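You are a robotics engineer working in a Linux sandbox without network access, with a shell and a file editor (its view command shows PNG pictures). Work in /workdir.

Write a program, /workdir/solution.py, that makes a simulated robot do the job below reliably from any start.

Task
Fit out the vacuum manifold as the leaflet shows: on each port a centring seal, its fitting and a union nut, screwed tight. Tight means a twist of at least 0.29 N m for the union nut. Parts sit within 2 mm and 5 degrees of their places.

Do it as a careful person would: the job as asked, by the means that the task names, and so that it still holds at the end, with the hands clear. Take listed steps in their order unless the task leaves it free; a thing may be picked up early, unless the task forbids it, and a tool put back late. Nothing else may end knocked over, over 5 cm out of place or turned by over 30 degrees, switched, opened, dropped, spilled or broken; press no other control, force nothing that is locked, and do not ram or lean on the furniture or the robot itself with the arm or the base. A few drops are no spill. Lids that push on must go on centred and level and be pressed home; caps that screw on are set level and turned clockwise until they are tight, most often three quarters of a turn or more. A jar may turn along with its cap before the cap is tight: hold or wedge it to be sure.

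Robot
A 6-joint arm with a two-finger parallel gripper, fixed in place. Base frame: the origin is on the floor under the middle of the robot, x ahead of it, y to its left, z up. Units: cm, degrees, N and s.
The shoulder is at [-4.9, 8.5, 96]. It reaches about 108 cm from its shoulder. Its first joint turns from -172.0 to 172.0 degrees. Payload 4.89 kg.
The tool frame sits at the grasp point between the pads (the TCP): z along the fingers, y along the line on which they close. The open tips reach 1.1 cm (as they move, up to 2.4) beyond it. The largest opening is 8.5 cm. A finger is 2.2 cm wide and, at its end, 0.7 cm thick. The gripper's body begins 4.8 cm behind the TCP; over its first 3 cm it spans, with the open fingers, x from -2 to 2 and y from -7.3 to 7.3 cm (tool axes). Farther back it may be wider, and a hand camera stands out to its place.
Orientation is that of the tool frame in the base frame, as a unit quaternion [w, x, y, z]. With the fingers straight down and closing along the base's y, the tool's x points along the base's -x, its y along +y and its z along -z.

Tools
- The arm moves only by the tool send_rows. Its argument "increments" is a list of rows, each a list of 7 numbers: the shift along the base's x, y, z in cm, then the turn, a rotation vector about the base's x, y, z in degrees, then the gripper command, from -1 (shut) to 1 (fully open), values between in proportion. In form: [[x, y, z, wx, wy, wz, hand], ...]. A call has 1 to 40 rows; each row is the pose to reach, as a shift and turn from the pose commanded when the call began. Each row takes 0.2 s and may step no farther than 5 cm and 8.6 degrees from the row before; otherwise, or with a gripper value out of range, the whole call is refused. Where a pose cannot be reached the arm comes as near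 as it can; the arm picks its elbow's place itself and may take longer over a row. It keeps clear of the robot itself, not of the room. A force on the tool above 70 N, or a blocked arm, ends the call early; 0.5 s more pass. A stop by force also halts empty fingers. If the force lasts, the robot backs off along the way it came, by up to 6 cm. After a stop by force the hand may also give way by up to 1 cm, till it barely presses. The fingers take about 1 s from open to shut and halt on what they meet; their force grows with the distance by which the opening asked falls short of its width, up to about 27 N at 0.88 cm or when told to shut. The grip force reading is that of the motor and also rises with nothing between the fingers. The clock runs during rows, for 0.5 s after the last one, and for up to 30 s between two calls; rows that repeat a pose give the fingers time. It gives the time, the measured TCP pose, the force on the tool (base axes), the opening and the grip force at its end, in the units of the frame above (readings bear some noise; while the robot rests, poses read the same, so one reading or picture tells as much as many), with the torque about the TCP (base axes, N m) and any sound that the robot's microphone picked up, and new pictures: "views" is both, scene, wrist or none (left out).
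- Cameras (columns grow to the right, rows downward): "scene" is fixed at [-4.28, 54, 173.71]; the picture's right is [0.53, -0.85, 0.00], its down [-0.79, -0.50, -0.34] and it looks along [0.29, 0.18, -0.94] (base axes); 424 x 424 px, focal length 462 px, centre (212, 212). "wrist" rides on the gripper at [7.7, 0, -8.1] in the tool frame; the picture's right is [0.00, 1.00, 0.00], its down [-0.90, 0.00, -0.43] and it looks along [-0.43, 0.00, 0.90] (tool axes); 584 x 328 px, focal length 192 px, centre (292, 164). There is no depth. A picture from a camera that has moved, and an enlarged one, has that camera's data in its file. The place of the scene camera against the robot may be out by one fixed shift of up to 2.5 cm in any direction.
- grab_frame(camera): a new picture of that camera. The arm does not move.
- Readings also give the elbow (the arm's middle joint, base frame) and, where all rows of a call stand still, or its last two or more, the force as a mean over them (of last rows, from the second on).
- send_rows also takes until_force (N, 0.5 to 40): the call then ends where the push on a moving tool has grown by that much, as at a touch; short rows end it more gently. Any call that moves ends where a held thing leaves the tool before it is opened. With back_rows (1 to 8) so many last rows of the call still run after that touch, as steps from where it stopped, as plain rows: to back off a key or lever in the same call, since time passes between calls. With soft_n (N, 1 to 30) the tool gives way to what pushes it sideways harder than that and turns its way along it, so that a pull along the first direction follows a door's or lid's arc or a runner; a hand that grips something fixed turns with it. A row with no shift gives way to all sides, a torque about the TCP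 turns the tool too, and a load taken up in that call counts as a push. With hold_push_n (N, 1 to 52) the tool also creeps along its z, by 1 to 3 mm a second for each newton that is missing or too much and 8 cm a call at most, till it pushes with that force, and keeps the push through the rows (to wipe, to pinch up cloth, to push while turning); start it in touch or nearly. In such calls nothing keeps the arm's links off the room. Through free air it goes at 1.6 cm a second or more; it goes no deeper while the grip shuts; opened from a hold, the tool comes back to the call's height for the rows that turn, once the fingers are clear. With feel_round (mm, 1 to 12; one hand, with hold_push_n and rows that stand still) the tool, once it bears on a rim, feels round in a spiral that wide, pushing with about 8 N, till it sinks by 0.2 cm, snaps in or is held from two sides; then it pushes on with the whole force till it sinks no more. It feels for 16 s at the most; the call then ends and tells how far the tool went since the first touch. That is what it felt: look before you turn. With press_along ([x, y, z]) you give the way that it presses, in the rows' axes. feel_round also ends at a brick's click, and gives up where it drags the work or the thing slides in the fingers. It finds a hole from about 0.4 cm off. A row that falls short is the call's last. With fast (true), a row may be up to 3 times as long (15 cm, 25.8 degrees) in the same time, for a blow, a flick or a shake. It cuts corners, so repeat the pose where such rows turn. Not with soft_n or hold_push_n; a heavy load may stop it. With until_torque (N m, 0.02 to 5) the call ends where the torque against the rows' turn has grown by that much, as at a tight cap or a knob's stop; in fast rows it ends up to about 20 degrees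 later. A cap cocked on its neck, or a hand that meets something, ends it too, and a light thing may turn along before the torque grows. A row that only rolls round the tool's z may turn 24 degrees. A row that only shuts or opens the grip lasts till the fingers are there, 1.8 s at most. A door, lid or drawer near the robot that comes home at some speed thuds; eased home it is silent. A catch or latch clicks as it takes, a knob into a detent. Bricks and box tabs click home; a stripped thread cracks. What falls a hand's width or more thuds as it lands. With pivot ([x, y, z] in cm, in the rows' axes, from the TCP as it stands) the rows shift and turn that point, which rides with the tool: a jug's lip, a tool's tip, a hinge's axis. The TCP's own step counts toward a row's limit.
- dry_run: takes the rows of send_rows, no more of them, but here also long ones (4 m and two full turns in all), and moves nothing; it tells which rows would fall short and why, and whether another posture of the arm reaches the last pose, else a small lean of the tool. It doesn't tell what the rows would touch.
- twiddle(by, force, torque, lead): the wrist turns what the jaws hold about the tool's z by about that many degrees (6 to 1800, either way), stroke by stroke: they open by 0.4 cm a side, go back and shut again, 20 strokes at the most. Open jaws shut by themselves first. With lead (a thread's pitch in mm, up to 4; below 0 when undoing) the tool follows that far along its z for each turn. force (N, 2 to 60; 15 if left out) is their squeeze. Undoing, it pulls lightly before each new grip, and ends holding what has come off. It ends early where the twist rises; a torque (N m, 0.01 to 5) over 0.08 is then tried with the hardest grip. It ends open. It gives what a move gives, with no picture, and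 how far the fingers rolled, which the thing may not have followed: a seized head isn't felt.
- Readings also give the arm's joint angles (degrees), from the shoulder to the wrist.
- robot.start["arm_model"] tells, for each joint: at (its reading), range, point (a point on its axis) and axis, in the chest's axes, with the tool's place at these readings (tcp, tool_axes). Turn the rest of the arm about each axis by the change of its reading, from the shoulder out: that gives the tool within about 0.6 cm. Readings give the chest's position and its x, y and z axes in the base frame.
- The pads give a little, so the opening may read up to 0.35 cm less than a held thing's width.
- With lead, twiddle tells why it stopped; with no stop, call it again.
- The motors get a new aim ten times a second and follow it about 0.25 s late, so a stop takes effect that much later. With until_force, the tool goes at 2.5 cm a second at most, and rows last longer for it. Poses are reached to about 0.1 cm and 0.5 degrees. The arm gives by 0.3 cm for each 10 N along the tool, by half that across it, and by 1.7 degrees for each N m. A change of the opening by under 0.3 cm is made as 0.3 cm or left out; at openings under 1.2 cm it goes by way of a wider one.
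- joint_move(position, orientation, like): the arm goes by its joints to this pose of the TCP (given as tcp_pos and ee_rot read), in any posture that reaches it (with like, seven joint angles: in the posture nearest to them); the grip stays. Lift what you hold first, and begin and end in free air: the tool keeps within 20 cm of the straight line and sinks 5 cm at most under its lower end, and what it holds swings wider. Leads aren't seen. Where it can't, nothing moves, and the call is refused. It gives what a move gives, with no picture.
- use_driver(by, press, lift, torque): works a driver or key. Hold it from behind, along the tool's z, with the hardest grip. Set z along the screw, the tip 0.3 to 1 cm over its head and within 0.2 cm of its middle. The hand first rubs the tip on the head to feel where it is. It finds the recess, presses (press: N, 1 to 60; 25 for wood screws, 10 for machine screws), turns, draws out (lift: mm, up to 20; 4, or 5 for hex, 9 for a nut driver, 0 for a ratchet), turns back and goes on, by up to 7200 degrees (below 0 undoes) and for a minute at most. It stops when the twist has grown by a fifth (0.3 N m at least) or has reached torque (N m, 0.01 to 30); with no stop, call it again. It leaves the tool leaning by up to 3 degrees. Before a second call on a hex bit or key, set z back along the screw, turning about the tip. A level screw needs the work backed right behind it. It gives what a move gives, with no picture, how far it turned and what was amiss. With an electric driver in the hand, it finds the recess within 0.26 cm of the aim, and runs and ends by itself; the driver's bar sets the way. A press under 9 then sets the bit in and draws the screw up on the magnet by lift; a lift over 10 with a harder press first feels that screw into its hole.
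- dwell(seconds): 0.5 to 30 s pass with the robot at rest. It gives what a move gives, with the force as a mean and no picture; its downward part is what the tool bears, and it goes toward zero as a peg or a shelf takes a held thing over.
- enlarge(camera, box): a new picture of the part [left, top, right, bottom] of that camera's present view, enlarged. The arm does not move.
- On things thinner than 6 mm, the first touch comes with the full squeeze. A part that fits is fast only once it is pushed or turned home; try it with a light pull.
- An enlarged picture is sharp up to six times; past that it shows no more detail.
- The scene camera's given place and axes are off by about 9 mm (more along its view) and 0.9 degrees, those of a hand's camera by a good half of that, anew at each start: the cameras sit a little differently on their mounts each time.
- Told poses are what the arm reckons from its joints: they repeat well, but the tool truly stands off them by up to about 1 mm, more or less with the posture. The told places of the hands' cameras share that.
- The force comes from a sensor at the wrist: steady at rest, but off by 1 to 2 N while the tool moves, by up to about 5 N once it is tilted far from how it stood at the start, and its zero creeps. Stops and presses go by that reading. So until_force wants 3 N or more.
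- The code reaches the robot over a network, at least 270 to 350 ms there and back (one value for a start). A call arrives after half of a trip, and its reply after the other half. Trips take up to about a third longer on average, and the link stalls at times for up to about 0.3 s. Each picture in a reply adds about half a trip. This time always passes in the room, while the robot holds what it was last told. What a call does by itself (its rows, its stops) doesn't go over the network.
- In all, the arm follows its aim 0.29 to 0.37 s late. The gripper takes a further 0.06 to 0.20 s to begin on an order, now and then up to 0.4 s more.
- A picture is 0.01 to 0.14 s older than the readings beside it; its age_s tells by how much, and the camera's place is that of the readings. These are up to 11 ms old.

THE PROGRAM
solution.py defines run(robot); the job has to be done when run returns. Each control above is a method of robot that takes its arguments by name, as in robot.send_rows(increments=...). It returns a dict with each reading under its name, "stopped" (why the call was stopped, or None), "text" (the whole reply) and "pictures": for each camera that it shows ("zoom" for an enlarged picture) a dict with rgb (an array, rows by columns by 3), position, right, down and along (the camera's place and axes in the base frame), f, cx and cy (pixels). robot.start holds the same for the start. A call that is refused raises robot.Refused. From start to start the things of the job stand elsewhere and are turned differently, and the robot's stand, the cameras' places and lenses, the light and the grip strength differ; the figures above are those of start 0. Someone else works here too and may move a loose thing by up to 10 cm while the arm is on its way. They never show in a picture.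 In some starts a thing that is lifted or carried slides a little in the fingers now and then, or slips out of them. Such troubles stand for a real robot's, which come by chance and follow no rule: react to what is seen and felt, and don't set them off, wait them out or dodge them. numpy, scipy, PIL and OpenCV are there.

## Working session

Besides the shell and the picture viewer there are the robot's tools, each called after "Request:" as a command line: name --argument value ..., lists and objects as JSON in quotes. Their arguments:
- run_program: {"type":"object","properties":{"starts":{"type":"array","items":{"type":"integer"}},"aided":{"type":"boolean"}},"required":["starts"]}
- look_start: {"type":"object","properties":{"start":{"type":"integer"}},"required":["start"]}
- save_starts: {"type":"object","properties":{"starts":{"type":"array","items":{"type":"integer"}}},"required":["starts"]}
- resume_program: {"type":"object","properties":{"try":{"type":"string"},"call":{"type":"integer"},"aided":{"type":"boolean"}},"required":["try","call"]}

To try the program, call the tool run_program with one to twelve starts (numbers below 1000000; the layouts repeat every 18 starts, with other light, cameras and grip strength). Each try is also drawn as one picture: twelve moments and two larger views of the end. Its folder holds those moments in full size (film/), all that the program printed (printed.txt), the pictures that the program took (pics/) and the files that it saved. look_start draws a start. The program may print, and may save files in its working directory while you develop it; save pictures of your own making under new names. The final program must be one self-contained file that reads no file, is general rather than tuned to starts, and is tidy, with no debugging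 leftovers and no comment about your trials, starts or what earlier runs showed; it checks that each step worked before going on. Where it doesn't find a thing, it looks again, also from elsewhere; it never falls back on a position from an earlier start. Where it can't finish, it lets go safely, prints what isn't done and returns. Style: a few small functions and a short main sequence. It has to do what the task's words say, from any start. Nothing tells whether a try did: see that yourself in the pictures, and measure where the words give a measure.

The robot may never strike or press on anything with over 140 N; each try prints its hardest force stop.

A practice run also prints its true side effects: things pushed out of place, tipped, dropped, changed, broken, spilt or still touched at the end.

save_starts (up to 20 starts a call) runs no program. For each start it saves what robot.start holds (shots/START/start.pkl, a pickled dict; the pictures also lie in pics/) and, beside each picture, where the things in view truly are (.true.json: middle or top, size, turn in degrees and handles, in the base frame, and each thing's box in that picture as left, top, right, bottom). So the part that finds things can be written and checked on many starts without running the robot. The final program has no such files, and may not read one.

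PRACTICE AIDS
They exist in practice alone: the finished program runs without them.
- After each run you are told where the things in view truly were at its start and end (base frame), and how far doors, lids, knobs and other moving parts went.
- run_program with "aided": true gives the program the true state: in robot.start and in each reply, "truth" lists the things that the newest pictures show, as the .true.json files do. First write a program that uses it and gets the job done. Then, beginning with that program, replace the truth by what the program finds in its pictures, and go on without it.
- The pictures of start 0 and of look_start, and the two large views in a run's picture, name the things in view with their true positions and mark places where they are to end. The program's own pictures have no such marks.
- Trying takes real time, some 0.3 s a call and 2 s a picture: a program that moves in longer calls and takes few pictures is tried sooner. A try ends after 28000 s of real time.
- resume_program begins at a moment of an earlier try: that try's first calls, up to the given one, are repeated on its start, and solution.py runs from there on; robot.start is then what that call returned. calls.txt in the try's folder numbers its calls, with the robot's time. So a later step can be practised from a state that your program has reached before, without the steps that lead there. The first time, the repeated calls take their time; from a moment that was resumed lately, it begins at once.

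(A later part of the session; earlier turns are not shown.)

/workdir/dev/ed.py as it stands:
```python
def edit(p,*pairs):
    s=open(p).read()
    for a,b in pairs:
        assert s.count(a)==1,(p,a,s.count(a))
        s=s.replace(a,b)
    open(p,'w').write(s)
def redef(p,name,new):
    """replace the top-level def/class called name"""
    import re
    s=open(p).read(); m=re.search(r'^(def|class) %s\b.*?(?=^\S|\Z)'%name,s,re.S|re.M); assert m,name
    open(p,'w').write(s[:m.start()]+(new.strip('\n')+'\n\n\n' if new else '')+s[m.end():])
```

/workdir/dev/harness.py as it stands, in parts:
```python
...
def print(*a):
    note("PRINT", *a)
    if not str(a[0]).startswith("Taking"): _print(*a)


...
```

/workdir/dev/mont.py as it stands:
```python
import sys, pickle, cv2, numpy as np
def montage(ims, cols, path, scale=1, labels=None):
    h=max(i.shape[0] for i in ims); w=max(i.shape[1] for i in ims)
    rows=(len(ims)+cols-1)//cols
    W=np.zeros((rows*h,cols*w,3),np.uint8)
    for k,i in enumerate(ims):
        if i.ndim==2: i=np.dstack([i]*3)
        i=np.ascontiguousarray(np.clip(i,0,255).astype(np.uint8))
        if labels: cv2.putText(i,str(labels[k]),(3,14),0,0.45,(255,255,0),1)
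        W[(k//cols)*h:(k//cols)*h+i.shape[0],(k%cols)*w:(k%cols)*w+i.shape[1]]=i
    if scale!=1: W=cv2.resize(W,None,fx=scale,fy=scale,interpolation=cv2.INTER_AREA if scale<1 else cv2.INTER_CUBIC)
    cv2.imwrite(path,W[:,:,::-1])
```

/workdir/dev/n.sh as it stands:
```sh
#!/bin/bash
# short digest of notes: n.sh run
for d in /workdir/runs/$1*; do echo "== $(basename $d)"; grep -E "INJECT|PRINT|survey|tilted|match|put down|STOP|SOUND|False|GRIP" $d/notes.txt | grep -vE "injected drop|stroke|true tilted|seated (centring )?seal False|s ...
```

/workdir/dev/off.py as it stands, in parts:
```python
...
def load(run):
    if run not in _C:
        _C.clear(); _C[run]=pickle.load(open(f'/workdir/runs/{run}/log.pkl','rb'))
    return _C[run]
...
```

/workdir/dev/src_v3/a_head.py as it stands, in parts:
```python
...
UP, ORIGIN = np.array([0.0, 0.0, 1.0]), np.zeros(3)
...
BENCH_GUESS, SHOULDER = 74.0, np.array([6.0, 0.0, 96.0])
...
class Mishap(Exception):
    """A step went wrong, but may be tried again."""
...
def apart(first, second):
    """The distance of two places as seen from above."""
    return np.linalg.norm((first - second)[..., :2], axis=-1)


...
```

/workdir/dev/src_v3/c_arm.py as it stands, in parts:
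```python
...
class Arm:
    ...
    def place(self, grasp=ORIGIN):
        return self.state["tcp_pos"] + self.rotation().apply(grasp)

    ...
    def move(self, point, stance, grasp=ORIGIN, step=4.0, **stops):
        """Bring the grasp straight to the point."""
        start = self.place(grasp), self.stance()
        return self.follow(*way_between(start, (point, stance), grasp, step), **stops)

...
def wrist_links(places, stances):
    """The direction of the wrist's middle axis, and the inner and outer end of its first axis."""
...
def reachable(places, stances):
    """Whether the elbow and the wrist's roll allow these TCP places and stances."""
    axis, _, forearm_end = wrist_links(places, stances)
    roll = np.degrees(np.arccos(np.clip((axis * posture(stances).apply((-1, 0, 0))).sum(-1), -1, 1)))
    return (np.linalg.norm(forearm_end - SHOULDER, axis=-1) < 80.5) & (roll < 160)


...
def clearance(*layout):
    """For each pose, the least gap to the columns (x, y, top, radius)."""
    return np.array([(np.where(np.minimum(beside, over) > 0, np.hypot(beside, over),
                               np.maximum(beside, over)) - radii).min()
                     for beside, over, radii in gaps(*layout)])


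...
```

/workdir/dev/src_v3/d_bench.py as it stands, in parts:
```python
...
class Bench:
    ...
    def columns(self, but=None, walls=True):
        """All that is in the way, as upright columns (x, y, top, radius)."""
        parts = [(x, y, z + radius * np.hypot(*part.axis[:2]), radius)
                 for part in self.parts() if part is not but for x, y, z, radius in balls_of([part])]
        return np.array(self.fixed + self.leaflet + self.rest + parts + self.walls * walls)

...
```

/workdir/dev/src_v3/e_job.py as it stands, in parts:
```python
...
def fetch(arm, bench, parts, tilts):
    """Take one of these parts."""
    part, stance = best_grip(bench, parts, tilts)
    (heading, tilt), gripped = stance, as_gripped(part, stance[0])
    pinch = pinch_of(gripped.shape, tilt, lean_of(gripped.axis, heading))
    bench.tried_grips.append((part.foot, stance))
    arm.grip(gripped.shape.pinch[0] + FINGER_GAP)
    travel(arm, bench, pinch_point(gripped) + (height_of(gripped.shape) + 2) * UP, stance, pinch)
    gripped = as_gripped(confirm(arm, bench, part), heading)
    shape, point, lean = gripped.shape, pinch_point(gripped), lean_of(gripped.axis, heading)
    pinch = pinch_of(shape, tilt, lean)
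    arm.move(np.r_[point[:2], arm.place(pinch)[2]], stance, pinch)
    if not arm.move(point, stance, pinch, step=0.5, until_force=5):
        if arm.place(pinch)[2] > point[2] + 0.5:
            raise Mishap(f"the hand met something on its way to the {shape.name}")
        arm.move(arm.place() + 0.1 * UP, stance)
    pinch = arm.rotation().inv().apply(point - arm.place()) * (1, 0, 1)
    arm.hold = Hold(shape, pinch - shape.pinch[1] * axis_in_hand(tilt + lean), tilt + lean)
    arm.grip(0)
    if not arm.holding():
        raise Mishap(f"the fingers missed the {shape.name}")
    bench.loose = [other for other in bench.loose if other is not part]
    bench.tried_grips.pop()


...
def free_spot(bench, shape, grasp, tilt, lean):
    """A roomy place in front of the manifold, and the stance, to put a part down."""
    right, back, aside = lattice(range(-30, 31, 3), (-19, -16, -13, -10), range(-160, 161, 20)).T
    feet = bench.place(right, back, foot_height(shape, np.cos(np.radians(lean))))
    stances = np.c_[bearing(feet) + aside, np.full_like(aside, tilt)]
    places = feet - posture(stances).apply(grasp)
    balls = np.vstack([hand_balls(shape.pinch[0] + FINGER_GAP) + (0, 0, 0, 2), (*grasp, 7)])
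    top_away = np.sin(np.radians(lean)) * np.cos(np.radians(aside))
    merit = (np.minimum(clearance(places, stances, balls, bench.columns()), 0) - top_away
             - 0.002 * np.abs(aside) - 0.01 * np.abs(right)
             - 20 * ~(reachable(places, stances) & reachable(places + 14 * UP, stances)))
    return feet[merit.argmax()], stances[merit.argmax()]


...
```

```bash
cd /workdir && dev/n.sh 022
```

```text
== 022_start49
[88 c51] survey 0 loose 9 stacks [0, 0, 0]
[161 c88] STOP stopped in row 10: the held thing left the tool
[165 c88] PRINT stopped in row 10: the held thing left the tool.
[215 c114] survey 0 loose 7 stacks [1, 1, 0]
[260 c136] STOP stopped in row 13: the held thing left the tool
[264 c136] PRINT stopped in row 13: the held thing left the tool.
[313 c161] survey 0 loose 6 stacks [1, 1, 1]
[336 c168] INJECT drop blue gauge [-6.9 67.03 87.22]
[384 c193] survey 0 loose 5 stacks [2, 1, 1]
[400 c199] INJECT drop nozzle [-0.88 63.77 87.87]
[450 c224] survey 0 loose 5 stacks [2, 1, 1]
[514 c249] PRINT the red valve slid in the fingers.
[514 c249] put down red valve [-5.91 48.01 74.07] [97.02 27.81] 27.81
[514 c250] STOP stopped in row 19: the held thing left the tool
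[521 c250] PRINT stopped in row 19: the held thing left the tool.
[571 c275] match added red valve [-6.5 57.23 75.57] [0.08 0.99 -0.12] 1.1 pic 126
[571 c275] survey 0 loose 4 stacks [2, 2, 1]
[571 c275] GRIP red valve [-6.73 54.46 75.9] [87.04 40.] room [2.51]
[578 c278] PRINT the red valve is no longer where it was.
[628 c303] match added red valve [-6.48 57.23 75.57] [0.09 0.99 -0.12] 1.11 pic 141
[628 c303] survey 0 loose 4 stacks [2, 2, 1]
[628 c303] GRIP red valve [-6.72 54.46 75.9] [82.04 0.] room [0.54]
[643 c309] put down red valve [-5.91 48.01 75.9] [-62.98 1.9] 96.9
[712 c339] match added red valve [-4.63 45.42 75.57] [0.45 -0.88 -0.12] 1.01 pic 157
[712 c339] survey 0 loose 4 stacks [2, 2, 1]
[712 c339] GRIP red valve [-5.89 47.9 75.9] [117.01 40.] room [6.61]
[728 c345] put down red valve [-5.91 48.01 74.07] [117.02 -56.89] -56.89
[783 c371] survey 0 loose 4 stacks [2, 2, 1]
[1241 c534] PRINT The manifold is fitted out.
== 022_start57
[81 c52] survey 0 loose 9 stacks [0, 0, 0]
[179 c103] INJECT drop blue gauge [2.97 66.99 87.18]
[224 c128] survey 0 loose 5 stacks [2, 1, 1]
[272 c149] INJECT drop red valve [22.2 65.46 87.83]
[323 c176] match added red valve [13.41 53.51 75.53] [-0.55 0.83 -0.12] 1.15 pic 79
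[323 c176] survey 0 loose 4 stacks [2, 2, 1]
[323 c176] GRIP red valve [14.94 51.19 75.87] [123.73 0.] room [4.04]
[337 c182] put down red valve [16.01 54.02 75.86] [-86.51 1.89] 96.89
[400 c211] match added red valve [16.16 51.18 75.53] [0.06 -0.99 -0.12] 1.09 pic 94
[400 c211] survey 0 loose 4 stacks [2, 2, 1]
[400 c211] GRIP red valve [15.99 53.95 75.87] [93.49 40.] room [1.82]
[415 c217] put down red valve [-4.98 47.96 74.03] [95.92 -56.89] -56.89
[465 c243] survey 0 loose 4 stacks [2, 2, 1]
[1034 c464] PRINT The manifold is fitted out.
== 022_start58
[74 c48] match no nut [28.68 56.78 75.17] [-0.01 -0.08 1.] 0.6 pic 29
[82 c53] survey 0 loose 9 stacks [0, 0, 0]
[135 c80] PRINT the seal does not sit as it should.
[135 c80] put down seal [-7.03 49.03 74.08] [98.16 -5.1] -5.1
[186 c107] match no nut [28.67 56.77 75.43] [0.02 -0.05 1.] 0.61 pic 56
[186 c108] match no nut [41.71 56.62 75.43] [0.06 -0.06 1.] 0.62 pic 57
[194 c112] survey 0 loose 8 stacks [1, 0, 0]
[297 c163] PRINT the fingers missed the nozzle.
[333 c184] match no nut [41.77 56.68 75.41] [0.02 -0.1 0.99] 0.64 pic 85
[333 c185] match no nut [28.63 56.72 75.14] [-0. -0.04 1.] 0.62 pic 86
[342 c189] survey 0 loose 5 stacks [2, 1, 1]
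[360 c196] STOP stopped in row 11: the held thing left the tool
[364 c196] PRINT stopped in row 11: the held thing left the tool.
[397 c216] match no nut [41.76 56.56 75.29] [0.04 -0.05 1.] 0.62 pic 101
[397 c217] match no nut [28.69 56.76 75.32] [0. -0.06 1.] 0.62 pic 102
[433 c231] match added nozzle [-14.6 61.47 75.46] [0.97 -0.15 -0.17] 1.05 pic 110
[433 c231] survey 0 loose 5 stacks [2, 1, 1]
[433 c231] GRIP nozzle [-17.23 61.88 75.92] [-9.44 0.] room [3.3]
[448 c237] put down nozzle [-1.04 43.02 75.91] [-68.62 4.79] 99.79
[499 c262] match no nut [41.87 56.41 75.15] [-0. 0.02 1.] 0.64 pic 124
[499 c263] match no nut [28.64 56.74 75.09] [-0.01 -0.08 1.] 0.62 pic 125
[539 c279] match added nozzle [-0.12 40.43 75.46] [0.38 -0.91 -0.17] 0.87 pic 129
[539 c279] survey 0 loose 5 stacks [2, 1, 1]
[539 c279] GRIP nozzle [-1.15 42.88 75.92] [111.53 40.] room [6.01]
[550 c285] PRINT the fingers missed the nozzle.
[586 c306] match no nut [41.91 56.5 75.] [-0.02 -0.05 1.] 0.61 pic 147
[586 c307] match no nut [28.67 56.75 75.18] [-0.01 -0.07 1.] 0.6 pic 148
[625 c323] match added nozzle [-0.11 40.39 75.46] [0.38 -0.91 -0.17] 0.89 pic 152
[625 c323] survey 0 loose 5 stacks [2, 1, 1]
[625 c323] GRIP nozzle [-1.15 42.84 75.92] [-68.46 -55.] room [6.29]
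[640 c330] PRINT the fingers missed the nozzle.
[679 c352] match no nut [28.64 56.66 75.07] [-0.02 -0.02 1.] 0.61 pic 170
[679 c353] match no nut [41.91 56.51 74.99] [-0.02 -0.05 1.] 0.61 pic 171
[718 c369] match added nozzle [0.06 40.47 75.46] [0.35 -0.92 -0.17] 0.77 pic 175
[718 c369] survey 0 loose 5 stacks [2, 1, 1]
[718 c369] GRIP nozzle [-0.89 42.96 75.92] [111.19 0.] room [5.4]
[733 c375] put down nozzle [-1.04 43.02 75.91] [91.38 -4.79] -99.79
[778 c399] match no nut [28.67 56.67 75.21] [-0.02 -0.01 1.] 0.6 pic 194
[795 c406] match added nozzle [-1.16 40.29 75.46] [0.04 -0.98 -0.17] 0.94 pic 199
[795 c406] survey 0 loose 5 stacks [2, 1, 1]
[795 c406] GRIP nozzle [-1.28 42.95 75.92] [76.7 40.] room [7.72]
[805 c412] PRINT the fingers missed the nozzle.
[839 c432] match no nut [41.86 56.42 75.22] [-0.01 0.02 1.] 0.65 pic 211
[839 c433] match no nut [28.7 56.72 75.41] [0. -0.03 1.] 0.61 pic 212
[855 c439] match added nozzle [-1.1 40.28 75.46] [0.06 -0.98 -0.17] 0.92 pic 216
[855 c439] survey 0 loose 5 stacks [2, 1, 1]
[855 c439] GRIP nozzle [-1.25 42.94 75.92] [91.67 0.] room [7.04]
[868 c445] put down nozzle [-1.04 43.02 75.91] [91.38 -4.79] -99.79
[911 c468] match no nut [28.64 56.73 75.17] [-0.01 -0.04 1.] 0.63 pic 229
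[911 c469] match no nut [41.94 56.55 74.94] [-0.05 -0.08 1.] 0.65 pic 230
[948 c485] match added nozzle [-1.38 40.33 75.46] [0.05 -0.98 -0.17] 0.83 pic 234
[948 c485] survey 0 loose 5 stacks [2, 1, 1]
[948 c485] GRIP nozzle [-1.53 42.98 75.92] [92.03 0.] room [7.22]
[965 c491] put down nozzle [-1.04 43.02 75.91] [91.38 -4.79] -99.79
[1008 c514] match no nut [41.96 56.54 74.93] [-0.05 -0.1 0.99] 0.61 pic 252
[1008 c515] match no nut [28.63 56.74 75.04] [-0.01 -0.08 1.] 0.61 pic 253
[1047 c531] match added nozzle [-1.5 40.14 75.46] [0.09 -0.98 -0.17] 0.85 pic 257
[1047 c531] survey 0 loose 5 stacks [2, 1, 1]
[1047 c531] GRIP nozzle [-1.75 42.78 75.92] [97.35 0.] room [7.29]
[1062 c537] put down nozzle [-1.04 43.02 75.91] [91.38 -4.81] -99.81
[1106 c560] match no nut [28.72 56.67 75.39] [-0.02 -0.02 1.] 0.63 pic 275
[1106 c561] match no nut [41.83 56.6 75.21] [0.01 -0.1 0.99] 0.62 pic 276
[1146 c577] match added nozzle [-1.06 40.36 75.46] [0.04 -0.98 -0.17] 0.91 pic 280
[1146 c577] survey 0 loose 5 stacks [2, 1, 1]
[1146 c577] GRIP nozzle [-1.18 43.02 75.92] [91.57 0.] room [6.98]
[1161 c583] put down nozzle [-1.04 43.02 75.91] [91.38 -4.79] -99.79
[1205 c606] match no nut [28.7 56.73 75.24] [-0.02 -0.04 1.] 0.63 pic 298
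[1205 c607] match no nut [41.73 56.63 75.34] [0.06 -0.06 1.] 0.63 pic 299
[1221 c613] match added nozzle [-1.1 40.31 75.46] [0.04 -0.98 -0.17] 0.96 pic 303
[1221 c613] survey 0 loose 5 stacks [2, 1, 1]
[1221 c613] GRIP nozzle [-1.23 42.97 75.92] [91.63 0.] room [7.04]
[1234 c619] put down nozzle [-1.04 43.02 75.91] [91.38 -4.79] -99.79
[1278 c642] match no nut [28.49 56.59 74.9] [0.06 0.01 1.] 0.65 pic 316
[1278 c643] match no nut [41.84 56.44 75.24] [-0.01 0.02 1.] 0.7 pic 317
[1317 c659] match added nozzle [-1.45 40.36 75.46] [0.07 -0.98 -0.17] 0.84 pic 321
[1317 c659] survey 0 loose 5 stacks [2, 1, 1]
[1317 c659] GRIP nozzle [-1.64 43.01 75.92] [92.18 0.] room [7.11]
[1332 c665] put down nozzle [-1.04 43.02 75.91] [91.38 -4.78] -99.78
[1378 c690] match no nut [28.54 56.59 74.97] [0.04 -0.01 1.] 0.64 pic 341
[1378 c691] match no nut [42.04 56.44 74.6] [-0.08 -0.08 0.99] 0.65 pic 342
[1394 c697] match added nozzle [-1.07 40.29 75.46] [0.05 -0.98 -0.17] 0.93 pic 346
[1394 c697] survey 0 loose 5 stacks [2, 1, 1]
[1394 c697] GRIP nozzle [-1.2 42.94 75.92] [91.6 0.] room [7.02]
[1408 c703] put down nozzle [-1.04 43.02 75.91] [91.38 -4.79] -99.79
[1451 c726] match no nut [28.68 56.67 75.22] [-0.02 -0.03 1.] 0.64 pic 359
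[1451 c727] match no nut [41.95 56.6 74.9] [-0.05 -0.13 0.99] 0.66 pic 360
[1490 c743] match added nozzle [-1.14 40.35 75.46] [0.05 -0.98 -0.17] 0.9 pic 364
[1490 c743] survey 0 loose 5 stacks [2, 1, 1]
[1490 c743] PRINT Stopped, as too much went wrong. Not done: nozzle on port 2, red valve on port 3, nut on port 1, union
== 022_start59
[81 c51] survey 0 loose 9 stacks [0, 0, 0]
[213 c118] STOP stopped in row 30: the held thing left the tool
[220 c118] PRINT stopped in row 30: the held thing left the tool.
[290 c153] match added nozzle [21.41 85.02 75.36] [0.89 -0.42 -0.17] 0.87 pic 62
[290 c153] survey 0 loose 5 stacks [2, 1, 1]
[290 c153] GRIP nozzle [19.01 86.16 75.82] [152.56 40.] room [-0.06]
[306 c159] put down nozzle [-10.95 53. 73.98] [101.68 -59.79] -59.79
[364 c187] survey 0 loose 5 stacks [2, 1, 1]
[382 c193] INJECT drop nozzle [10.22 69.78 87.78]
[463 c229] survey 0 loose 4 stacks [2, 1, 1] missing ['nozzle']
[533 c262] survey 35 loose 4 stacks [2, 1, 1] missing ['nozzle']
[607 c295] survey -35 loose 4 stacks [2, 1, 1] missing ['nozzle']
[607 c295] PRINT Stopped, as a nozzle is nowhere to be seen. Not done: hose nozzle on port 2, red valve on port 3, nut o
== 022_start60
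[85 c51] survey 0 loose 9 stacks [0, 0, 0]
[227 c118] INJECT drop nozzle [18.09 72.03 87.91]
[273 c142] survey 0 loose 4 stacks [2, 2, 1]
[288 c148] INJECT drop red valve [28.1 72.03 87.11]
[367 c185] survey 0 loose 4 stacks [2, 2, 0] missing ['red valve']
[441 c219] survey 35 loose 4 stacks [2, 2, 0] missing ['red valve']
[515 c253] survey -35 loose 4 stacks [2, 2, 0] missing ['red valve']
[515 c253] PRINT Stopped, as a red valve is nowhere to be seen. Not done: seal on port 3, red vent valve on port 3, nut 
== 022_start61
[81 c52] survey 0 loose 9 stacks [0, 0, 0]
[244 c134] STOP stopped in row 8: the held thing left the tool
[246 c134] PRINT stopped in row 8: the held thing left the tool.
[294 c158] match added red valve [32.11 62.22 75.58] [-0.99 0.09 -0.12] 1.01 pic 66
[294 c158] survey 0 loose 4 stacks [2, 2, 1]
[294 c158] GRIP red valve [34.88 61.97 75.91] [-4.37 40.] room [4.92]
[310 c164] put down red valve [49.51 32.53 74.08] [13.31 -56.89] -56.89
[317 c166] put down red valve [49.51 32.53 74.08] [33.31 -36.42] -36.42
[368 c192] survey 0 loose 4 stacks [2, 2, 1]
[415 c213] INJECT drop nut [66.02 32.36 79.88]
[455 c236] survey 0 loose 3 stacks [2, 2, 2]
[465 c239] PRINT the nut is no longer where it was.
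[502 c261] survey 0 loose 3 stacks [2, 2, 2]
[918 c409] PRINT The manifold is fitted out.
```

```bash
cd /workdir && cat dev/trc.py dev/off.py | head -80; python dev/trc.py 022_start58 279 286 nozzle; python dev/trc.py 022_start58 406 413 nozzle; python dev/trc.py 022_start58 158 164 nozzle; grep -n -E "confirm|gap|held" runs/022_start58/notes.txt | head -40
```

```text
exec(open('/workdir/dev/off.py').read())
run,a,b=sys.argv[1],int(sys.argv[2]),int(sys.argv[3]); name=sys.argv[4] if len(sys.argv)>4 else None
d=load(run)
for t in d['trace'][a-1:b]:
    if t[1]=='enlarge' and not name: continue
    st=''
    if t[4] is not None:
        M=Rotation.from_quat(np.roll(t[4],-1)).as_matrix(); h=bearing(M[:,1])-90; st=np.array([h,np.degrees(np.arctan2(M[:,2]@facing(h),-M[2,2]))]).round()
    print(t[0],t[1][:4],t[2],t[3],st,t[5],(t[6] or '')[:40],t[7] or '',[(x['centre'],x['tilt']) for x in (t[8] or []) if name and name in x['name']])
import pickle,glob,sys,time,numpy as np
sys.path.insert(0,'/workdir/dev')
from mont import montage
exec(''.join(open(f).read() for f in sorted(glob.glob('/workdir/src/*.py'))))
np.set_printoptions(precision=2,suppress=True,linewidth=200)
def mkview(l):
    cam=l['camera']; ax=camera_axes(l['picture']); return View(l['picture'],l['tcp']+ax.apply(cam[:3]),ax*Rotation.from_rotvec(cam[3:]))
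N={s.name:s for s in (SEAL,GAUGE,NOZZLE,VALVE,NUT)}
def tfoot(t): return np.array([*t['centre'][:2],t['foot_top_z'][0]])
def target(l):
    T=[t for t in l['truth'] if t['name'] in N]
    return min(T,key=lambda t:np.linalg.norm(np.array(t['centre'])-l['point']))
def lean(p): return np.degrees(np.arccos(np.clip(p.axis[2],-1,1)))
def draw(v,parts,col=(0,255,0)):
    im=np.ascontiguousarray(v.rgb.astype(np.uint8))
    for p in parts:
        pts,_=outline(p.shape,p.axis,v.position-p.foot)
        for x,y in v.project(p.foot+pts):
            if 0<=x<im.shape[1] and 0<=y<im.shape[0]: im[int(y),int(x)]=col; im[max(int(y)-1,0),int(x)]=col
    return im
_C={}
def load(run):
    if run not in _C:
        _C.clear(); _C[run]=pickle.load(open(f'/workdir/runs/{run}/log.pkl','rb'))
    return _C[run]
def pics(spec,path='/tmp/v/a.png',cols=4,scale=0.7):
    ims=[];lab=[]
    for run,ks in spec:
        L=load(run)['log']
        for k in ks: ims.append(L[k]['picture']['rgb']); lab.append(f"{run[-7:]} {k} {L[k]['tag']}")
    montage(ims,cols,path,scale,lab)
279 enla None None  None   [([-0.1, 40.4, 75.3], 100)]
280 send 541.8 [-4.96, 68.02, 94.08] [90. -0.] 3.27   [([-0.1, 40.4, 75.3], 100)]
281 send 545.3 [0.31, 40.74, 85.06] [-251.   36.] 3.27   [([-0.1, 40.4, 75.3], 100)]
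282 enla None None  None   [([-0.1, 40.4, 75.3], 100)]
283 send 547.0 [0.34, 40.76, 85.08] [-250.   36.] 3.27   [([-0.1, 40.4, 75.3], 100)]
284 send 548.2 [0.34, 40.76, 85.08] [-250.   36.] 3.27   [([-0.1, 40.4, 75.3], 100)]
285 send 549.9 [0.34, 40.75, 84.97] [-250.   36.] 0.0   [([-0.1, 40.4, 75.3], 100)]
286 send 551.5 [0.34, 40.75, 84.97] [-250.   36.] 1.6   [([-0.1, 40.4, 75.3], 100)]
406 enla None None  None   [([-1.1, 40.3, 75.3], 100)]
407 send 797.5 [-0.02, 43.81, 94.06] [90. -0.] 3.4   [([-1.1, 40.3, 75.3], 100)]
408 send 800.1 [-1.1, 38.4, 85.08] [78. 35.] 3.4   [([-1.1, 40.3, 75.3], 100)]
409 enla None None  None   [([-1.1, 40.3, 75.3], 100)]
410 send 801.8 [-1.11, 38.4, 85.08] [78. 35.] 3.4   [([-1.1, 40.3, 75.3], 100)]
411 send 803.0 [-1.1, 38.43, 84.97] [78. 35.] 3.4   [([-1.1, 40.3, 75.3], 100)]
412 send 804.6 [-1.1, 38.42, 84.97] [78. 35.] 0.0   [([-1.1, 40.3, 75.3], 100)]
413 send 806.1 [-1.1, 38.42, 84.97] [78. 35.] 1.6   [([-1.1, 40.3, 75.3], 100)]
158 send 286.7 [-2.0, 62.03, 93.05] [90. -0.] 3.33   [([-13.4, 65.8, 76.7], 0)]
159 send 289.6 [-13.39, 65.8, 85.95] [-259.   -0.] 3.33   [([-13.4, 65.8, 76.7], 0)]
160 enla None None  None   [([-13.4, 65.8, 76.7], 0)]
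161 send 291.6 [-13.38, 65.81, 85.97] [-259.   -0.] 3.33   [([-13.4, 65.8, 76.7], 0)]
162 send 295.7 [-13.39, 65.74, 78.6] [-258.    0.] 3.33   [([-17.7, 70.1, 76.7], 0)]
163 send 297.4 [-13.39, 65.75, 78.61] [-258.    0.] 0.0   [([-17.7, 70.1, 76.7], 0)]
164 send 298.9 [-13.39, 65.75, 78.61] [-258.    0.] 1.6   [([-17.7, 70.1, 76.7], 0)]
6:[91 c56] confirm centring seal [ 0.04  0.06 -0.14] [-0.02  0.03  1.  ] 1.05
7:[103 c62] held centring seal [-0.    0.1  -0.06] 1.17 0.87 0.87
8:[109 c64] gap centring seal [ 0.05 -0.09  0.12] [0.0, 0.1, 0.7]
9:[109 c65] held centring seal [ 0.    0.1  -0.08] 0.2 0.99 1.0
12:[118 c71] confirm centring seal [-0.02  0.03 -0.05] [ 0.   -0.01  1.  ] 1.05
13:[129 c77] held centring seal [-0.    0.1  -0.12] 1.74 0.88 0.88
14:[135 c79] gap centring seal [-0.01  0.01  0.13] [0.2, 0.3, 0.5]
15:[135 c80] held centring seal [ 0.    0.1  -0.12] 5.1 0.92 0.92
18:[141 c82] held centring seal [-0.01  0.05 -0.09] 0.61 0.86 0.86
27:[205 c115] confirm centring seal [-0.02 -0.02 -0.03] [0.01 0.   1.  ] 1.09
28:[216 c121] held centring seal [-0.    0.08 -0.08] 1.8 0.86 0.86
29:[222 c123] gap centring seal [0.01 0.07 0.08] [0.1, 0.2, 0.3]
30:[222 c124] held centring seal [ 0.    0.08 -0.14] 2.44 0.91 0.91
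33:[232 c130] confirm centring seal [ 0.01  0.03 -0.02] [ 0.01 -0.01  1.  ] 1.05
34:[244 c136] held centring seal [ 0.    0.06 -0.09] 1.96 0.92 0.92
35:[249 c138] gap centring seal [-0.01 -0.06  0.16] [0.2, 0.1, 0.9]
36:[249 c139] held centring seal [-0.    0.04 -0.08] 1.08 0.98 0.98
39:[259 c145] confirm blue gauge head [-0.02 -0.03  0.1 ] [ 0.   -0.02  1.  ] 1.16
40:[274 c151] held blue gauge head [0.   0.03 0.  ] 0.47 0.93 0.92
41:[281 c153] gap blue gauge head [-0.02  0.    0.04] [0.3, 0.6, 0.5]
42:[281 c154] held blue gauge head [0.   0.01 0.03] 0.47 0.94 0.94
45:[290 c160] confirm hose nozzle [ 0.02 -0.03  0.07] [0. 0. 1.] 1.07
56:[353 c192] confirm hose nozzle [ 0.05 -0.07  0.13] [0. 0. 1.] 1.09
57:[360 c196] STOP stopped in row 11: the held thing left the tool; the commanded pose is now the measured one
58:[364 c196] PRINT Taking stock again: stopped in row 11: the held thing left the tool; the commanded pose is now the measured one.
70:[440 c234] confirm hose nozzle [ 0.01 -0.01 -0.12] [ 0.97 -0.16 -0.17] 0.98
72:[455 c239] held hose nozzle [-0.    0.   -0.03] 0.29 0.98 0.98
84:[545 c282] confirm hose nozzle [-0.03 -0.08 -0.03] [ 0.38 -0.91 -0.17] 1.11
97:[635 c327] confirm hose nozzle [0.06 0.04 0.12] [ 0.36 -0.88 -0.31] 0.8
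110:[725 c372] confirm hose nozzle [-0.31  0.2  -0.46] [ 0.36 -0.88 -0.31] 0.91
112:[737 c377] held hose nozzle [-0.    0.02 -0.11] 0.59 1.06 0.76
123:[800 c409] confirm hose nozzle [ 0.08  0.11 -0.27] [ 0.04 -0.98 -0.17] 1.15
136:[861 c442] confirm hose nozzle [-0.02  0.05 -0.16] [ 0.05 -0.99 -0.16] 1.05
138:[872 c447] held hose nozzle [-0.    0.03 -0.17] 0.96 1.04 1.04
150:[957 c488] confirm hose nozzle [ 0.3   0.07 -0.19] [ 0.05 -0.98 -0.17] 1.03
152:[969 c493] held hose nozzle [ 0.   -0.02 -0.03] 0.0 1.04 1.04
164:[1055 c534] confirm hose nozzle [ 0.35  0.07 -0.21] [ 0.04 -0.99 -0.16] 1.03
166:[1066 c539] held hose nozzle [-0.    0.03 -0.06] 0.0 1.05 1.05
178:[1153 c580] confirm hose nozzle [ 0.02 -0.   -0.2 ] [ 0.03 -0.99 -0.16] 1.06
180:[1165 c585] held hose nozzle [-0.    0.05 -0.16] 0.2 1.01 1.01
```

View /workdir/runs/022_start59/film.png

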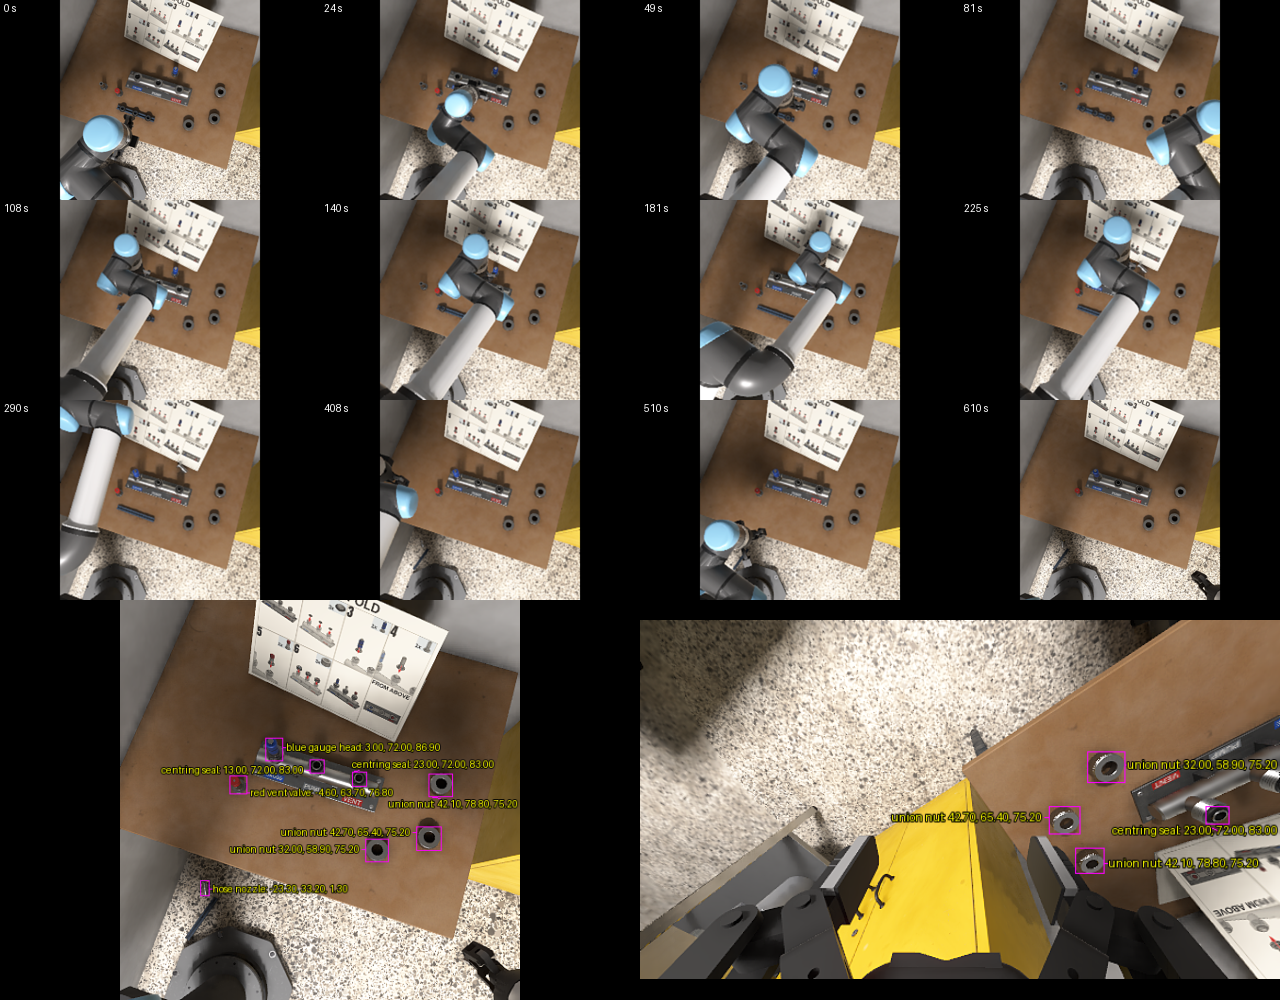

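```bash
cd /workdir && python dev/trc.py 022_start59 186 200 rest; python - <<'E'
exec(open('/workdir/dev/off.py').read())
d=load('022_start58')
for l in d['log']:
    if l['call'] in (282,409,327): print(l['call'],l['state']['joint angles'],l['state']['tcp_pos'],l['state']['elbow'])
s=pickle.load(open(sorted(glob.glob('/workdir/shots/*/start.pkl'))[0],'rb'))
print(s['arm_model'])
E
sed -n 279,286p runs/022_start58/calls.txt | cut -c1-400
```

```text
186 enla None None  None   [([6.5, 56.5, 74.6], 0)]
187 enla None None  None   [([6.5, 56.5, 74.6], 0)]
188 send 368.1 [41.02, 58.07, 100.0] [90.  0.] 3.36   [([6.5, 56.5, 74.6], 0)]
189 send 373.9 [-10.93, 52.82, 85.91] [-258.   -0.] 3.36   [([6.5, 56.5, 74.6], 0)]
190 enla None None  None   [([6.5, 56.5, 74.6], 0)]
191 send 375.9 [-10.85, 52.84, 85.91] [-258.   -0.] 3.36   [([6.5, 56.5, 74.6], 0)]
192 send 380.0 [-10.93, 52.84, 78.49] [-258.   -0.] 3.36   [([6.5, 56.5, 74.6], 0)]
193 send 381.7 [-10.93, 52.84, 78.49] [-258.   -0.] 1.8   [([6.5, 56.5, 74.6], 0)]
194 send 387.4 [11.59, 70.88, 92.27] [-269.    0.] 2.97   []
195 send 389.0 [11.58, 70.88, 92.27] [-269.    0.] 4.56   []
196 send 390.5 [11.61, 70.89, 97.25] [-269.    0.] 4.56   []
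197 send 392.9 [12.98, 74.0, 95.8] [90.  0.] 4.56   []
198 send 394.7 [12.98, 74.0, 95.8] [90.  0.] 8.52   []
199 enla None None  None   []
200 enla None None  None   []
282 [62.3, 7.4, 0.0, 158.9, 192.8, 64.2, -40.9] [0.31, 40.74, 85.06] [7.9, 5.12, 138.09]
327 [36.5, -3.2, 0.0, 159.0, 147.8, 43.1, 79.3] [4.63, 37.67, 84.94] [3.7, -0.9, 138.39]
409 [81.8, 10.9, 0.0, 159.0, 204.8, 92.1, 2.9] [-1.1, 38.4, 85.08] [6.4, 8.1, 137.7]
{'at': [51.94, -13.34, 0.0, 109.75, 96.47, 90.01, 51.94], 'range': [[-170.0, 170.0], [-95.0, 112.0], [0.0, 0.0], [2.0, 164.0], [-66.0, 273.0], [-170.0, 170.0], [-175.0, 175.0]], 'point': [[6.0, 0.0, 0.0], [-4.87, 8.51, 0.0], [-4.87, 8.51, 0.0], [-0.6, -7.29, 41.35], [23.42, 23.38, 36.98], [13.42, 31.21, 36.98], [19.59, 39.09, 26.99]], 'axis': [[0.0, 0.0, 1.0], [-0.7874, 0.6165, 0.0], [0.0, 0.0, 0.0], [-0.7874, 0.6165, 0.0], [0.7874, -0.6165, 0.0], [-0.6165, -0.7874, -0.001], [0.0007, 0.0007, -1.0]], 'slides': [False, False, False, False, False, False, False], 'tcp': [19.6, 39.1, 12.78], 'tool_axes': [[-1.0, -0.0001, -0.0007], [-0.0001, 1.0, 0.0007], [0.0007, 0.0007, -1.0]]}
279 539.0 s enlarge
280 541.8 s send_rows
281 545.3 s send_rows
282 545.6 s enlarge
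283 547.0 s send_rows
284 548.2 s send_rows
285 549.9 s send_rows
286 551.5 s send_rows
```

```bash
cd /workdir && python - <<'E'
exec(open('dev/ed.py').read())
edit('src/c_arm.py',
("""    return (np.linalg.norm(forearm_end - SHOULDER, axis=-1) < 80.5) & (roll < 160)
""","""    stretch = np.linalg.norm(forearm_end - SHOULDER, axis=-1)
    return (18 < stretch) & (stretch < 80.5) & (roll < 160)
"""))
edit('src/e_job.py',
("""    if not arm.move(point, stance, pinch, step=0.5, until_force=5):
        if arm.place(pinch)[2] > point[2] + 0.5:
            raise Mishap(f"the hand met something on its way to the {shape.name}")
        arm.move(arm.place() + 0.1 * UP, stance)
""","""    touched = not arm.move(point, stance, pinch, step=0.5, until_force=5)
    if np.linalg.norm(arm.place(pinch) - point) > 0.55:
        raise Mishap(f"the hand does not get to the {shape.name}")
    if touched:
        arm.move(arm.place() + 0.1 * UP, stance)
"""),
("""    merit = (np.minimum(clearance(places, stances, balls, bench.columns()), 0) - top_away
             - 0.002 * np.abs(aside) - 0.01 * np.abs(right)
""","""    cramped = np.maximum(54 - apart(feet, SHOULDER), 0)
    merit = (np.minimum(clearance(places, stances, balls, bench.columns()), 0) - top_away
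             - 0.002 * np.abs(aside) - 0.01 * np.abs(right) - 0.2 * cramped
"""))
E
python - <<'E'
exec(open('/workdir/dev/off.py').read())
for p,s in (((0.31,40.74,85.06),(109,36)),((4.63,37.67,84.94),(-68,-50)),((-1.1,38.4,85.08),(78,35)),((-1.1,42,78),(100,25)),((-1.1,42,90),(100,25)),((-1.1,47,76),(100,40)),((-1.1,47,88),(100,40))):
    print(np.linalg.norm(wrist_links(np.array([p]),np.array([s]))[2]-SHOULDER))
E
dev/build.sh dev/harness.py
```

```text
15.431667534402214
7.065832605806919
15.294626864365087
20.25394132751122
23.562052807033393
22.31857333246057
21.522448095685842
1293 solution.py
```

Request:
run_program --starts '[58,59,62,63,64,65,66,67,68,69]' --aided true

```text
start 58: the program ran to its end; ended at 910 s after 408 calls; force stops 0; side effects: none; picture: runs/023_start58/film.png
truly, at the start (base frame, cm): centring seal middle [10.4, 45.2, 75.7], turned 19.0 degrees; blue gauge head middle [-1.1, 42.0, 77.7], turned 173.0 degrees; centring seal middle [16.6, 47.3, 75.7], turned 19.0 degrees; hose nozzle middle [-13.4, 65.8, 76.7], turned 32.0 degrees; centring seal middle [22.7, 49.4, 75.7], turned 19.0 degrees; red vent valve middle [-1.6, 69.5, 76.8], turned 37.0 degrees; union nut middle [28.7, 56.7, 75.2], turned -58.0 degrees; union nut middle [36.7, 82.3, 75.2], turned 96.0 degrees; union nut middle [41.9, 56.5, 75.2], turned 164.0 degrees; seal rest middle [16.6, 47.3, 74.6], turned 19.0 degrees; leaflet middle [3.4, 87.9, 87.3], turned -12.0 degrees
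truly, at the end (base frame, cm): blue gauge head middle [-2.0, 62.0, 86.9], turned 170.0 degrees; hose nozzle middle [8.0, 62.1, 85.9], turned 19.0 degrees; red vent valve middle [18.0, 62.0, 86.0], turned 157.0 degrees; union nut middle [18.0, 62.0, 82.8], turned -100.0 degrees; union nut middle [-2.0, 62.0, 82.8], turned 1.0 degrees; union nut middle [8.0, 62.0, 82.8], turned 79.0 degrees; seal rest middle [16.6, 47.3, 74.6], turned 19.0 degrees; leaflet middle [3.4, 87.9, 87.3], turned -12.0 degrees
The manifold is fitted out.

start 59: the program ran to its end; ended at 727 s after 316 calls; force stops 0; side effects: none; picture: runs/023_start59/film.png
truly, at the start (base frame, cm): centring seal middle [0.0, 56.7, 75.7], turned -2.0 degrees; blue gauge head middle [18.4, 81.7, 77.7], turned -80.0 degrees; centring seal middle [6.5, 56.5, 75.7], turned -2.0 degrees; hose nozzle middle [-12.9, 64.5, 76.7], turned -173.0 degrees; centring seal middle [13.0, 56.3, 75.7], turned -2.0 degrees; red vent valve middle [-4.6, 63.7, 76.8], turned 164.0 degrees; union nut middle [32.0, 58.9, 75.2], turned -57.0 degrees; union nut middle [42.1, 78.8, 75.2], turned -68.0 degrees; union nut middle [42.7, 65.4, 75.2], turned 145.0 degrees; seal rest middle [6.5, 56.5, 74.6], turned -2.0 degrees
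truly, at the end (base frame, cm): blue gauge head middle [3.0, 72.0, 86.9], turned -60.0 degrees; hose nozzle middle [13.0, 72.0, 85.9], turned 172.0 degrees; red vent valve middle [23.0, 72.0, 86.0], turned 158.0 degrees; union nut middle [3.0, 72.0, 82.8], turned -147.0 degrees; union nut middle [13.0, 72.0, 82.8], turned -158.0 degrees; union nut middle [23.0, 72.0, 82.8], turned 57.0 degrees; leaflet middle [9.6, 98.8, 87.3], turned -10.0 degrees; seal rest middle [6.5, 56.5, 74.6], turned -2.0 degrees
The manifold is fitted out.

start 62: the program ran to its end; ended at 738 s after 332 calls; force stops 0; side effects: none; picture: runs/023_start62/film.png
truly, at the start (base frame, cm): centring seal middle [5.2, 55.1, 75.7], turned -1.0 degrees; blue gauge head middle [-8.4, 63.3, 77.7], turned 48.0 degrees; centring seal middle [11.7, 54.9, 75.7], turned -1.0 degrees; hose nozzle middle [-7.8, 74.1, 76.7], turned -85.0 degrees; centring seal middle [18.2, 54.8, 75.7], turned -1.0 degrees; red vent valve middle [4.0, 45.6, 76.8], turned 128.0 degrees; union nut middle [36.7, 61.9, 75.2], turned -3.0 degrees; union nut middle [35.6, 76.2, 75.2], turned -169.0 degrees; union nut middle [29.3, 52.7, 75.2], turned 34.0 degrees; seal rest middle [11.7, 54.9, 74.6], turned -1.0 degrees; leaflet middle [13.4, 92.6, 87.3], turned 6.0 degrees
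truly, at the end (base frame, cm): blue gauge head middle [2.9, 67.0, 86.9], turned 39.0 degrees; hose nozzle middle [13.0, 67.0, 85.9], turned -80.0 degrees; red vent valve middle [23.0, 67.1, 86.0], turned 131.0 degrees; union nut middle [23.0, 67.0, 82.8], turned -96.0 degrees; union nut middle [13.0, 67.0, 82.8], turned 98.0 degrees; union nut middle [3.0, 67.0, 82.8], turned -57.0 degrees; seal rest middle [11.7, 54.9, 74.6], turned -1.0 degrees; leaflet middle [13.4, 92.6, 87.3], turned 6.0 degrees
The manifold is fitted out.

start 63: the program ran to its end; ended at 708 s after 322 calls; force stops 0; side effects: none; picture: runs/023_start63/film.png
truly, at the start (base frame, cm): centring seal middle [9.6, 63.9, 75.7], turned 9.0 degrees; blue gauge head middle [-19.5, 89.4, 77.7], turned -174.0 degrees; centring seal middle [16.0, 64.9, 75.7], turned 9.0 degrees; hose nozzle middle [-0.6, 63.6, 76.7], turned -80.0 degrees; centring seal middle [22.5, 65.8, 75.7], turned 9.0 degrees; red vent valve middle [-14.8, 79.5, 76.8], turned 41.0 degrees; union nut middle [9.6, 74.9, 75.2], turned 168.0 degrees; union nut middle [33.2, 63.9, 75.2], turned -138.0 degrees; union nut middle [37.4, 77.0, 75.2], turned 178.0 degrees
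truly, at the end (base frame, cm): blue gauge head middle [3.0, 82.0, 86.9], turned 172.0 degrees; hose nozzle middle [13.0, 82.0, 85.9], turned -83.0 degrees; red vent valve middle [23.0, 82.1, 86.0], turned 21.0 degrees; union nut middle [23.0, 82.0, 82.8], turned 41.0 degrees; union nut middle [3.0, 82.0, 82.8], turned 124.0 degrees; union nut middle [13.0, 82.0, 82.8], turned 77.0 degrees; leaflet middle [10.4, 105.9, 87.3], turned 11.0 degrees; seal rest middle [16.0, 64.9, 74.6], turned 9.0 degrees
The manifold is fitted out.

start 64: the program ran to its end; ended at 759 s after 341 calls; force stops 0; side effects: none; picture: runs/023_start64/film.png
truly, at the start (base frame, cm): centring seal middle [27.5, 39.0, 75.7], turned -30.0 degrees; blue gauge head middle [24.7, 78.9, 77.7], turned 20.0 degrees; centring seal middle [33.1, 35.7, 75.7], turned -30.0 degrees; hose nozzle middle [28.2, 65.7, 76.7], turned -91.0 degrees; centring seal middle [38.7, 32.4, 75.7], turned -30.0 degrees; red vent valve middle [39.1, 44.4, 76.8], turned -111.0 degrees; union nut middle [71.9, 28.2, 75.2], turned 157.0 degrees; union nut middle [51.7, 54.5, 75.2], turned -15.0 degrees; union nut middle [47.1, 29.0, 75.2], turned 8.0 degrees; seal rest middle [33.1, 35.7, 74.6], turned -30.0 degrees
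truly, at the end (base frame, cm): blue gauge head middle [38.9, 55.9, 86.9], turned -9.0 degrees; hose nozzle middle [46.0, 48.8, 85.9], turned -113.0 degrees; red vent valve middle [53.0, 41.7, 86.0], turned -122.0 degrees; union nut middle [38.9, 55.9, 82.8], turned 62.0 degrees; union nut middle [53.0, 41.7, 82.8], turned -101.0 degrees; union nut middle [46.0, 48.8, 82.8], turned -96.0 degrees; leaflet middle [67.5, 60.5, 87.3], turned -44.0 degrees; seal rest middle [33.1, 35.7, 74.6], turned -30.0 degrees
The manifold is fitted out.

start 65: the program ran to its end; ended at 757 s after 315 calls; force stops 0; side effects: none; picture: runs/023_start65/film.png
truly, at the start (base frame, cm): centring seal middle [9.9, 62.0, 75.7], turned -3.0 degrees; blue gauge head middle [-14.5, 72.6, 77.7], turned 132.0 degrees; centring seal middle [16.4, 61.6, 75.7], turned -3.0 degrees; hose nozzle middle [2.3, 60.2, 76.7], turned 156.0 degrees; centring seal middle [22.9, 61.3, 75.7], turned -3.0 degrees; red vent valve middle [-10.5, 88.5, 76.8], turned -35.0 degrees; union nut middle [16.2, 69.6, 75.2], turned -4.0 degrees; union nut middle [9.8, 85.5, 75.2], turned -20.0 degrees; union nut middle [34.4, 73.0, 75.2], turned -115.0 degrees; seal rest middle [16.4, 61.6, 74.6], turned -3.0 degrees
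truly, at the end (base frame, cm): blue gauge head middle [3.0, 77.0, 86.9], turned 121.0 degrees; hose nozzle middle [13.0, 77.0, 85.9], turned 158.0 degrees; red vent valve middle [23.0, 77.0, 86.0], turned -41.0 degrees; union nut middle [3.0, 77.0, 82.8], turned -121.0 degrees; union nut middle [23.0, 77.0, 82.8], turned -128.0 degrees; union nut middle [13.0, 77.0, 82.8], turned -169.0 degrees; seal rest middle [16.4, 61.6, 74.6], turned -3.0 degrees; leaflet middle [16.5, 103.7, 87.3], turned 9.0 degrees
The manifold is fitted out.

start 66: the program ran to its end; ended at 689 s after 288 calls; force stops 0; side effects: none; picture: runs/023_start66/film.png
truly, at the start (base frame, cm): centring seal middle [14.0, 57.6, 75.7], turned 4.0 degrees; blue gauge head middle [-9.3, 50.1, 77.7], turned -109.0 degrees; centring seal middle [20.5, 58.1, 75.7], turned 4.0 degrees; hose nozzle middle [3.5, 50.9, 76.7], turned -50.0 degrees; centring seal middle [27.0, 58.6, 75.7], turned 4.0 degrees; red vent valve middle [-15.4, 74.7, 76.8], turned -161.0 degrees; union nut middle [36.0, 46.7, 75.2], turned 53.0 degrees; union nut middle [23.3, 47.2, 75.2], turned -171.0 degrees; union nut middle [36.4, 56.4, 75.2], turned 1.0 degrees
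truly, at the end (base frame, cm): blue gauge head middle [3.0, 67.0, 86.9], turned -121.0 degrees; hose nozzle middle [13.0, 67.0, 85.9], turned -50.0 degrees; red vent valve middle [23.0, 67.0, 86.0], turned -172.0 degrees; union nut middle [13.0, 67.0, 82.8], turned -28.0 degrees; union nut middle [3.0, 67.0, 82.8], turned 95.0 degrees; union nut middle [23.0, 67.0, 82.8], turned -85.0 degrees; seal rest middle [20.5, 58.1, 74.6], turned 4.0 degrees; leaflet middle [4.3, 93.1, 87.3], turned -9.0 degrees
The manifold is fitted out.

start 67: the program ran to its end; ended at 844 s after 359 calls; force stops 1, the hardest at 70 N; side effects: none; picture: runs/023_start67/film.png
truly, at the start (base frame, cm): centring seal middle [4.8, 52.1, 75.7], turned -9.0 degrees; blue gauge head middle [-30.1, 71.5, 77.7], turned 166.0 degrees; centring seal middle [11.2, 51.1, 75.7], turned -9.0 degrees; hose nozzle middle [-15.4, 51.9, 76.7], turned -105.0 degrees; centring seal middle [17.6, 50.0, 75.7], turned -9.0 degrees; red vent valve middle [-38.6, 72.8, 76.8], turned -98.0 degrees; union nut middle [29.8, 82.3, 75.2], turned 135.0 degrees; union nut middle [-2.6, 74.1, 75.2], turned 154.0 degrees; union nut middle [29.4, 67.2, 75.2], turned 142.0 degrees; seal rest middle [11.2, 51.1, 74.6], turned -9.0 degrees
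truly, at the end (base frame, cm): blue gauge head middle [-7.0, 67.1, 86.9], turned 141.0 degrees; hose nozzle middle [3.0, 67.1, 85.9], turned -122.0 degrees; red vent valve middle [13.0, 67.1, 86.0], turned -125.0 degrees; union nut middle [-7.0, 67.0, 82.8], turned 28.0 degrees; union nut middle [-2.6, 74.1, 75.2], turned 154.0 degrees; union nut middle [3.0, 67.0, 83.6], turned -130.0 degrees
Stopped, as a centring seal is nowhere to be seen. Not done: centring seal on port 2, hose nozzle on port 2, union nut on port 2, union nut on port 3.

start 68: the program ran to its end; ended at 702 s after 298 calls; force stops 0; side effects: none; picture: runs/023_start68/film.png
truly, at the start (base frame, cm): centring seal middle [5.2, 49.5, 75.7], turned -3.0 degrees; blue gauge head middle [-8.0, 65.9, 77.7], turned -113.0 degrees; centring seal middle [11.7, 49.2, 75.7], turned -3.0 degrees; hose nozzle middle [-15.5, 49.0, 76.7], turned 128.0 degrees; centring seal middle [18.2, 48.8, 75.7], turned -3.0 degrees; red vent valve middle [-7.7, 47.5, 76.8], turned -134.0 degrees; union nut middle [29.3, 41.1, 75.2], turned 62.0 degrees; union nut middle [47.2, 58.9, 75.2], turned -18.0 degrees; union nut middle [41.1, 82.2, 75.2], turned -60.0 degrees; seal rest middle [11.7, 49.2, 74.6], turned -3.0 degrees
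truly, at the end (base frame, cm): blue gauge head middle [3.0, 62.1, 86.9], turned -122.0 degrees; hose nozzle middle [13.0, 62.0, 85.9], turned 109.0 degrees; red vent valve middle [23.1, 62.0, 86.0], turned -144.0 degrees; union nut middle [3.0, 62.0, 82.8], turned -20.0 degrees; union nut middle [13.0, 62.0, 82.8], turned -98.0 degrees; union nut middle [23.0, 62.0, 82.8], turned -143.0 degrees; seal rest middle [11.7, 49.2, 74.6], turned -3.0 degrees; leaflet middle [11.9, 89.6, 87.3], turned 3.0 degrees
The manifold is fitted out.

start 69: the program ran to its end; ended at 683 s after 295 calls; force stops 0; side effects: none; picture: runs/023_start69/film.png
truly, at the start (base frame, cm): centring seal middle [16.3, 61.6, 75.7], turned -38.0 degrees; blue gauge head middle [-2.0, 60.0, 77.7], turned 88.0 degrees; centring seal middle [21.4, 57.6, 75.7], turned -38.0 degrees; hose nozzle middle [-13.7, 83.9, 76.7], turned 94.0 degrees; centring seal middle [26.5, 53.6, 75.7], turned -38.0 degrees; red vent valve middle [-11.1, 55.0, 76.8], turned -129.0 degrees; union nut middle [39.5, 59.3, 75.2], turned -154.0 degrees; union nut middle [27.4, 80.5, 75.2], turned 99.0 degrees; union nut middle [45.7, 75.3, 75.2], turned 155.0 degrees; seal rest middle [21.4, 57.6, 74.6], turned -38.0 degrees
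truly, at the end (base frame, cm): blue gauge head middle [3.0, 72.0, 86.9], turned 75.0 degrees; hose nozzle middle [13.0, 72.0, 85.9], turned 84.0 degrees; red vent valve middle [23.0, 72.0, 86.0], turned -141.0 degrees; union nut middle [13.0, 72.0, 82.8], turned 121.0 degrees; union nut middle [23.0, 72.0, 82.8], turned -32.0 degrees; union nut middle [3.0, 72.0, 82.8], turned 67.0 degrees; leaflet middle [17.4, 96.1, 87.3], turned -4.0 degrees; seal rest middle [21.4, 57.6, 74.6], turned -38.0 degrees
The manifold is fitted out.
```

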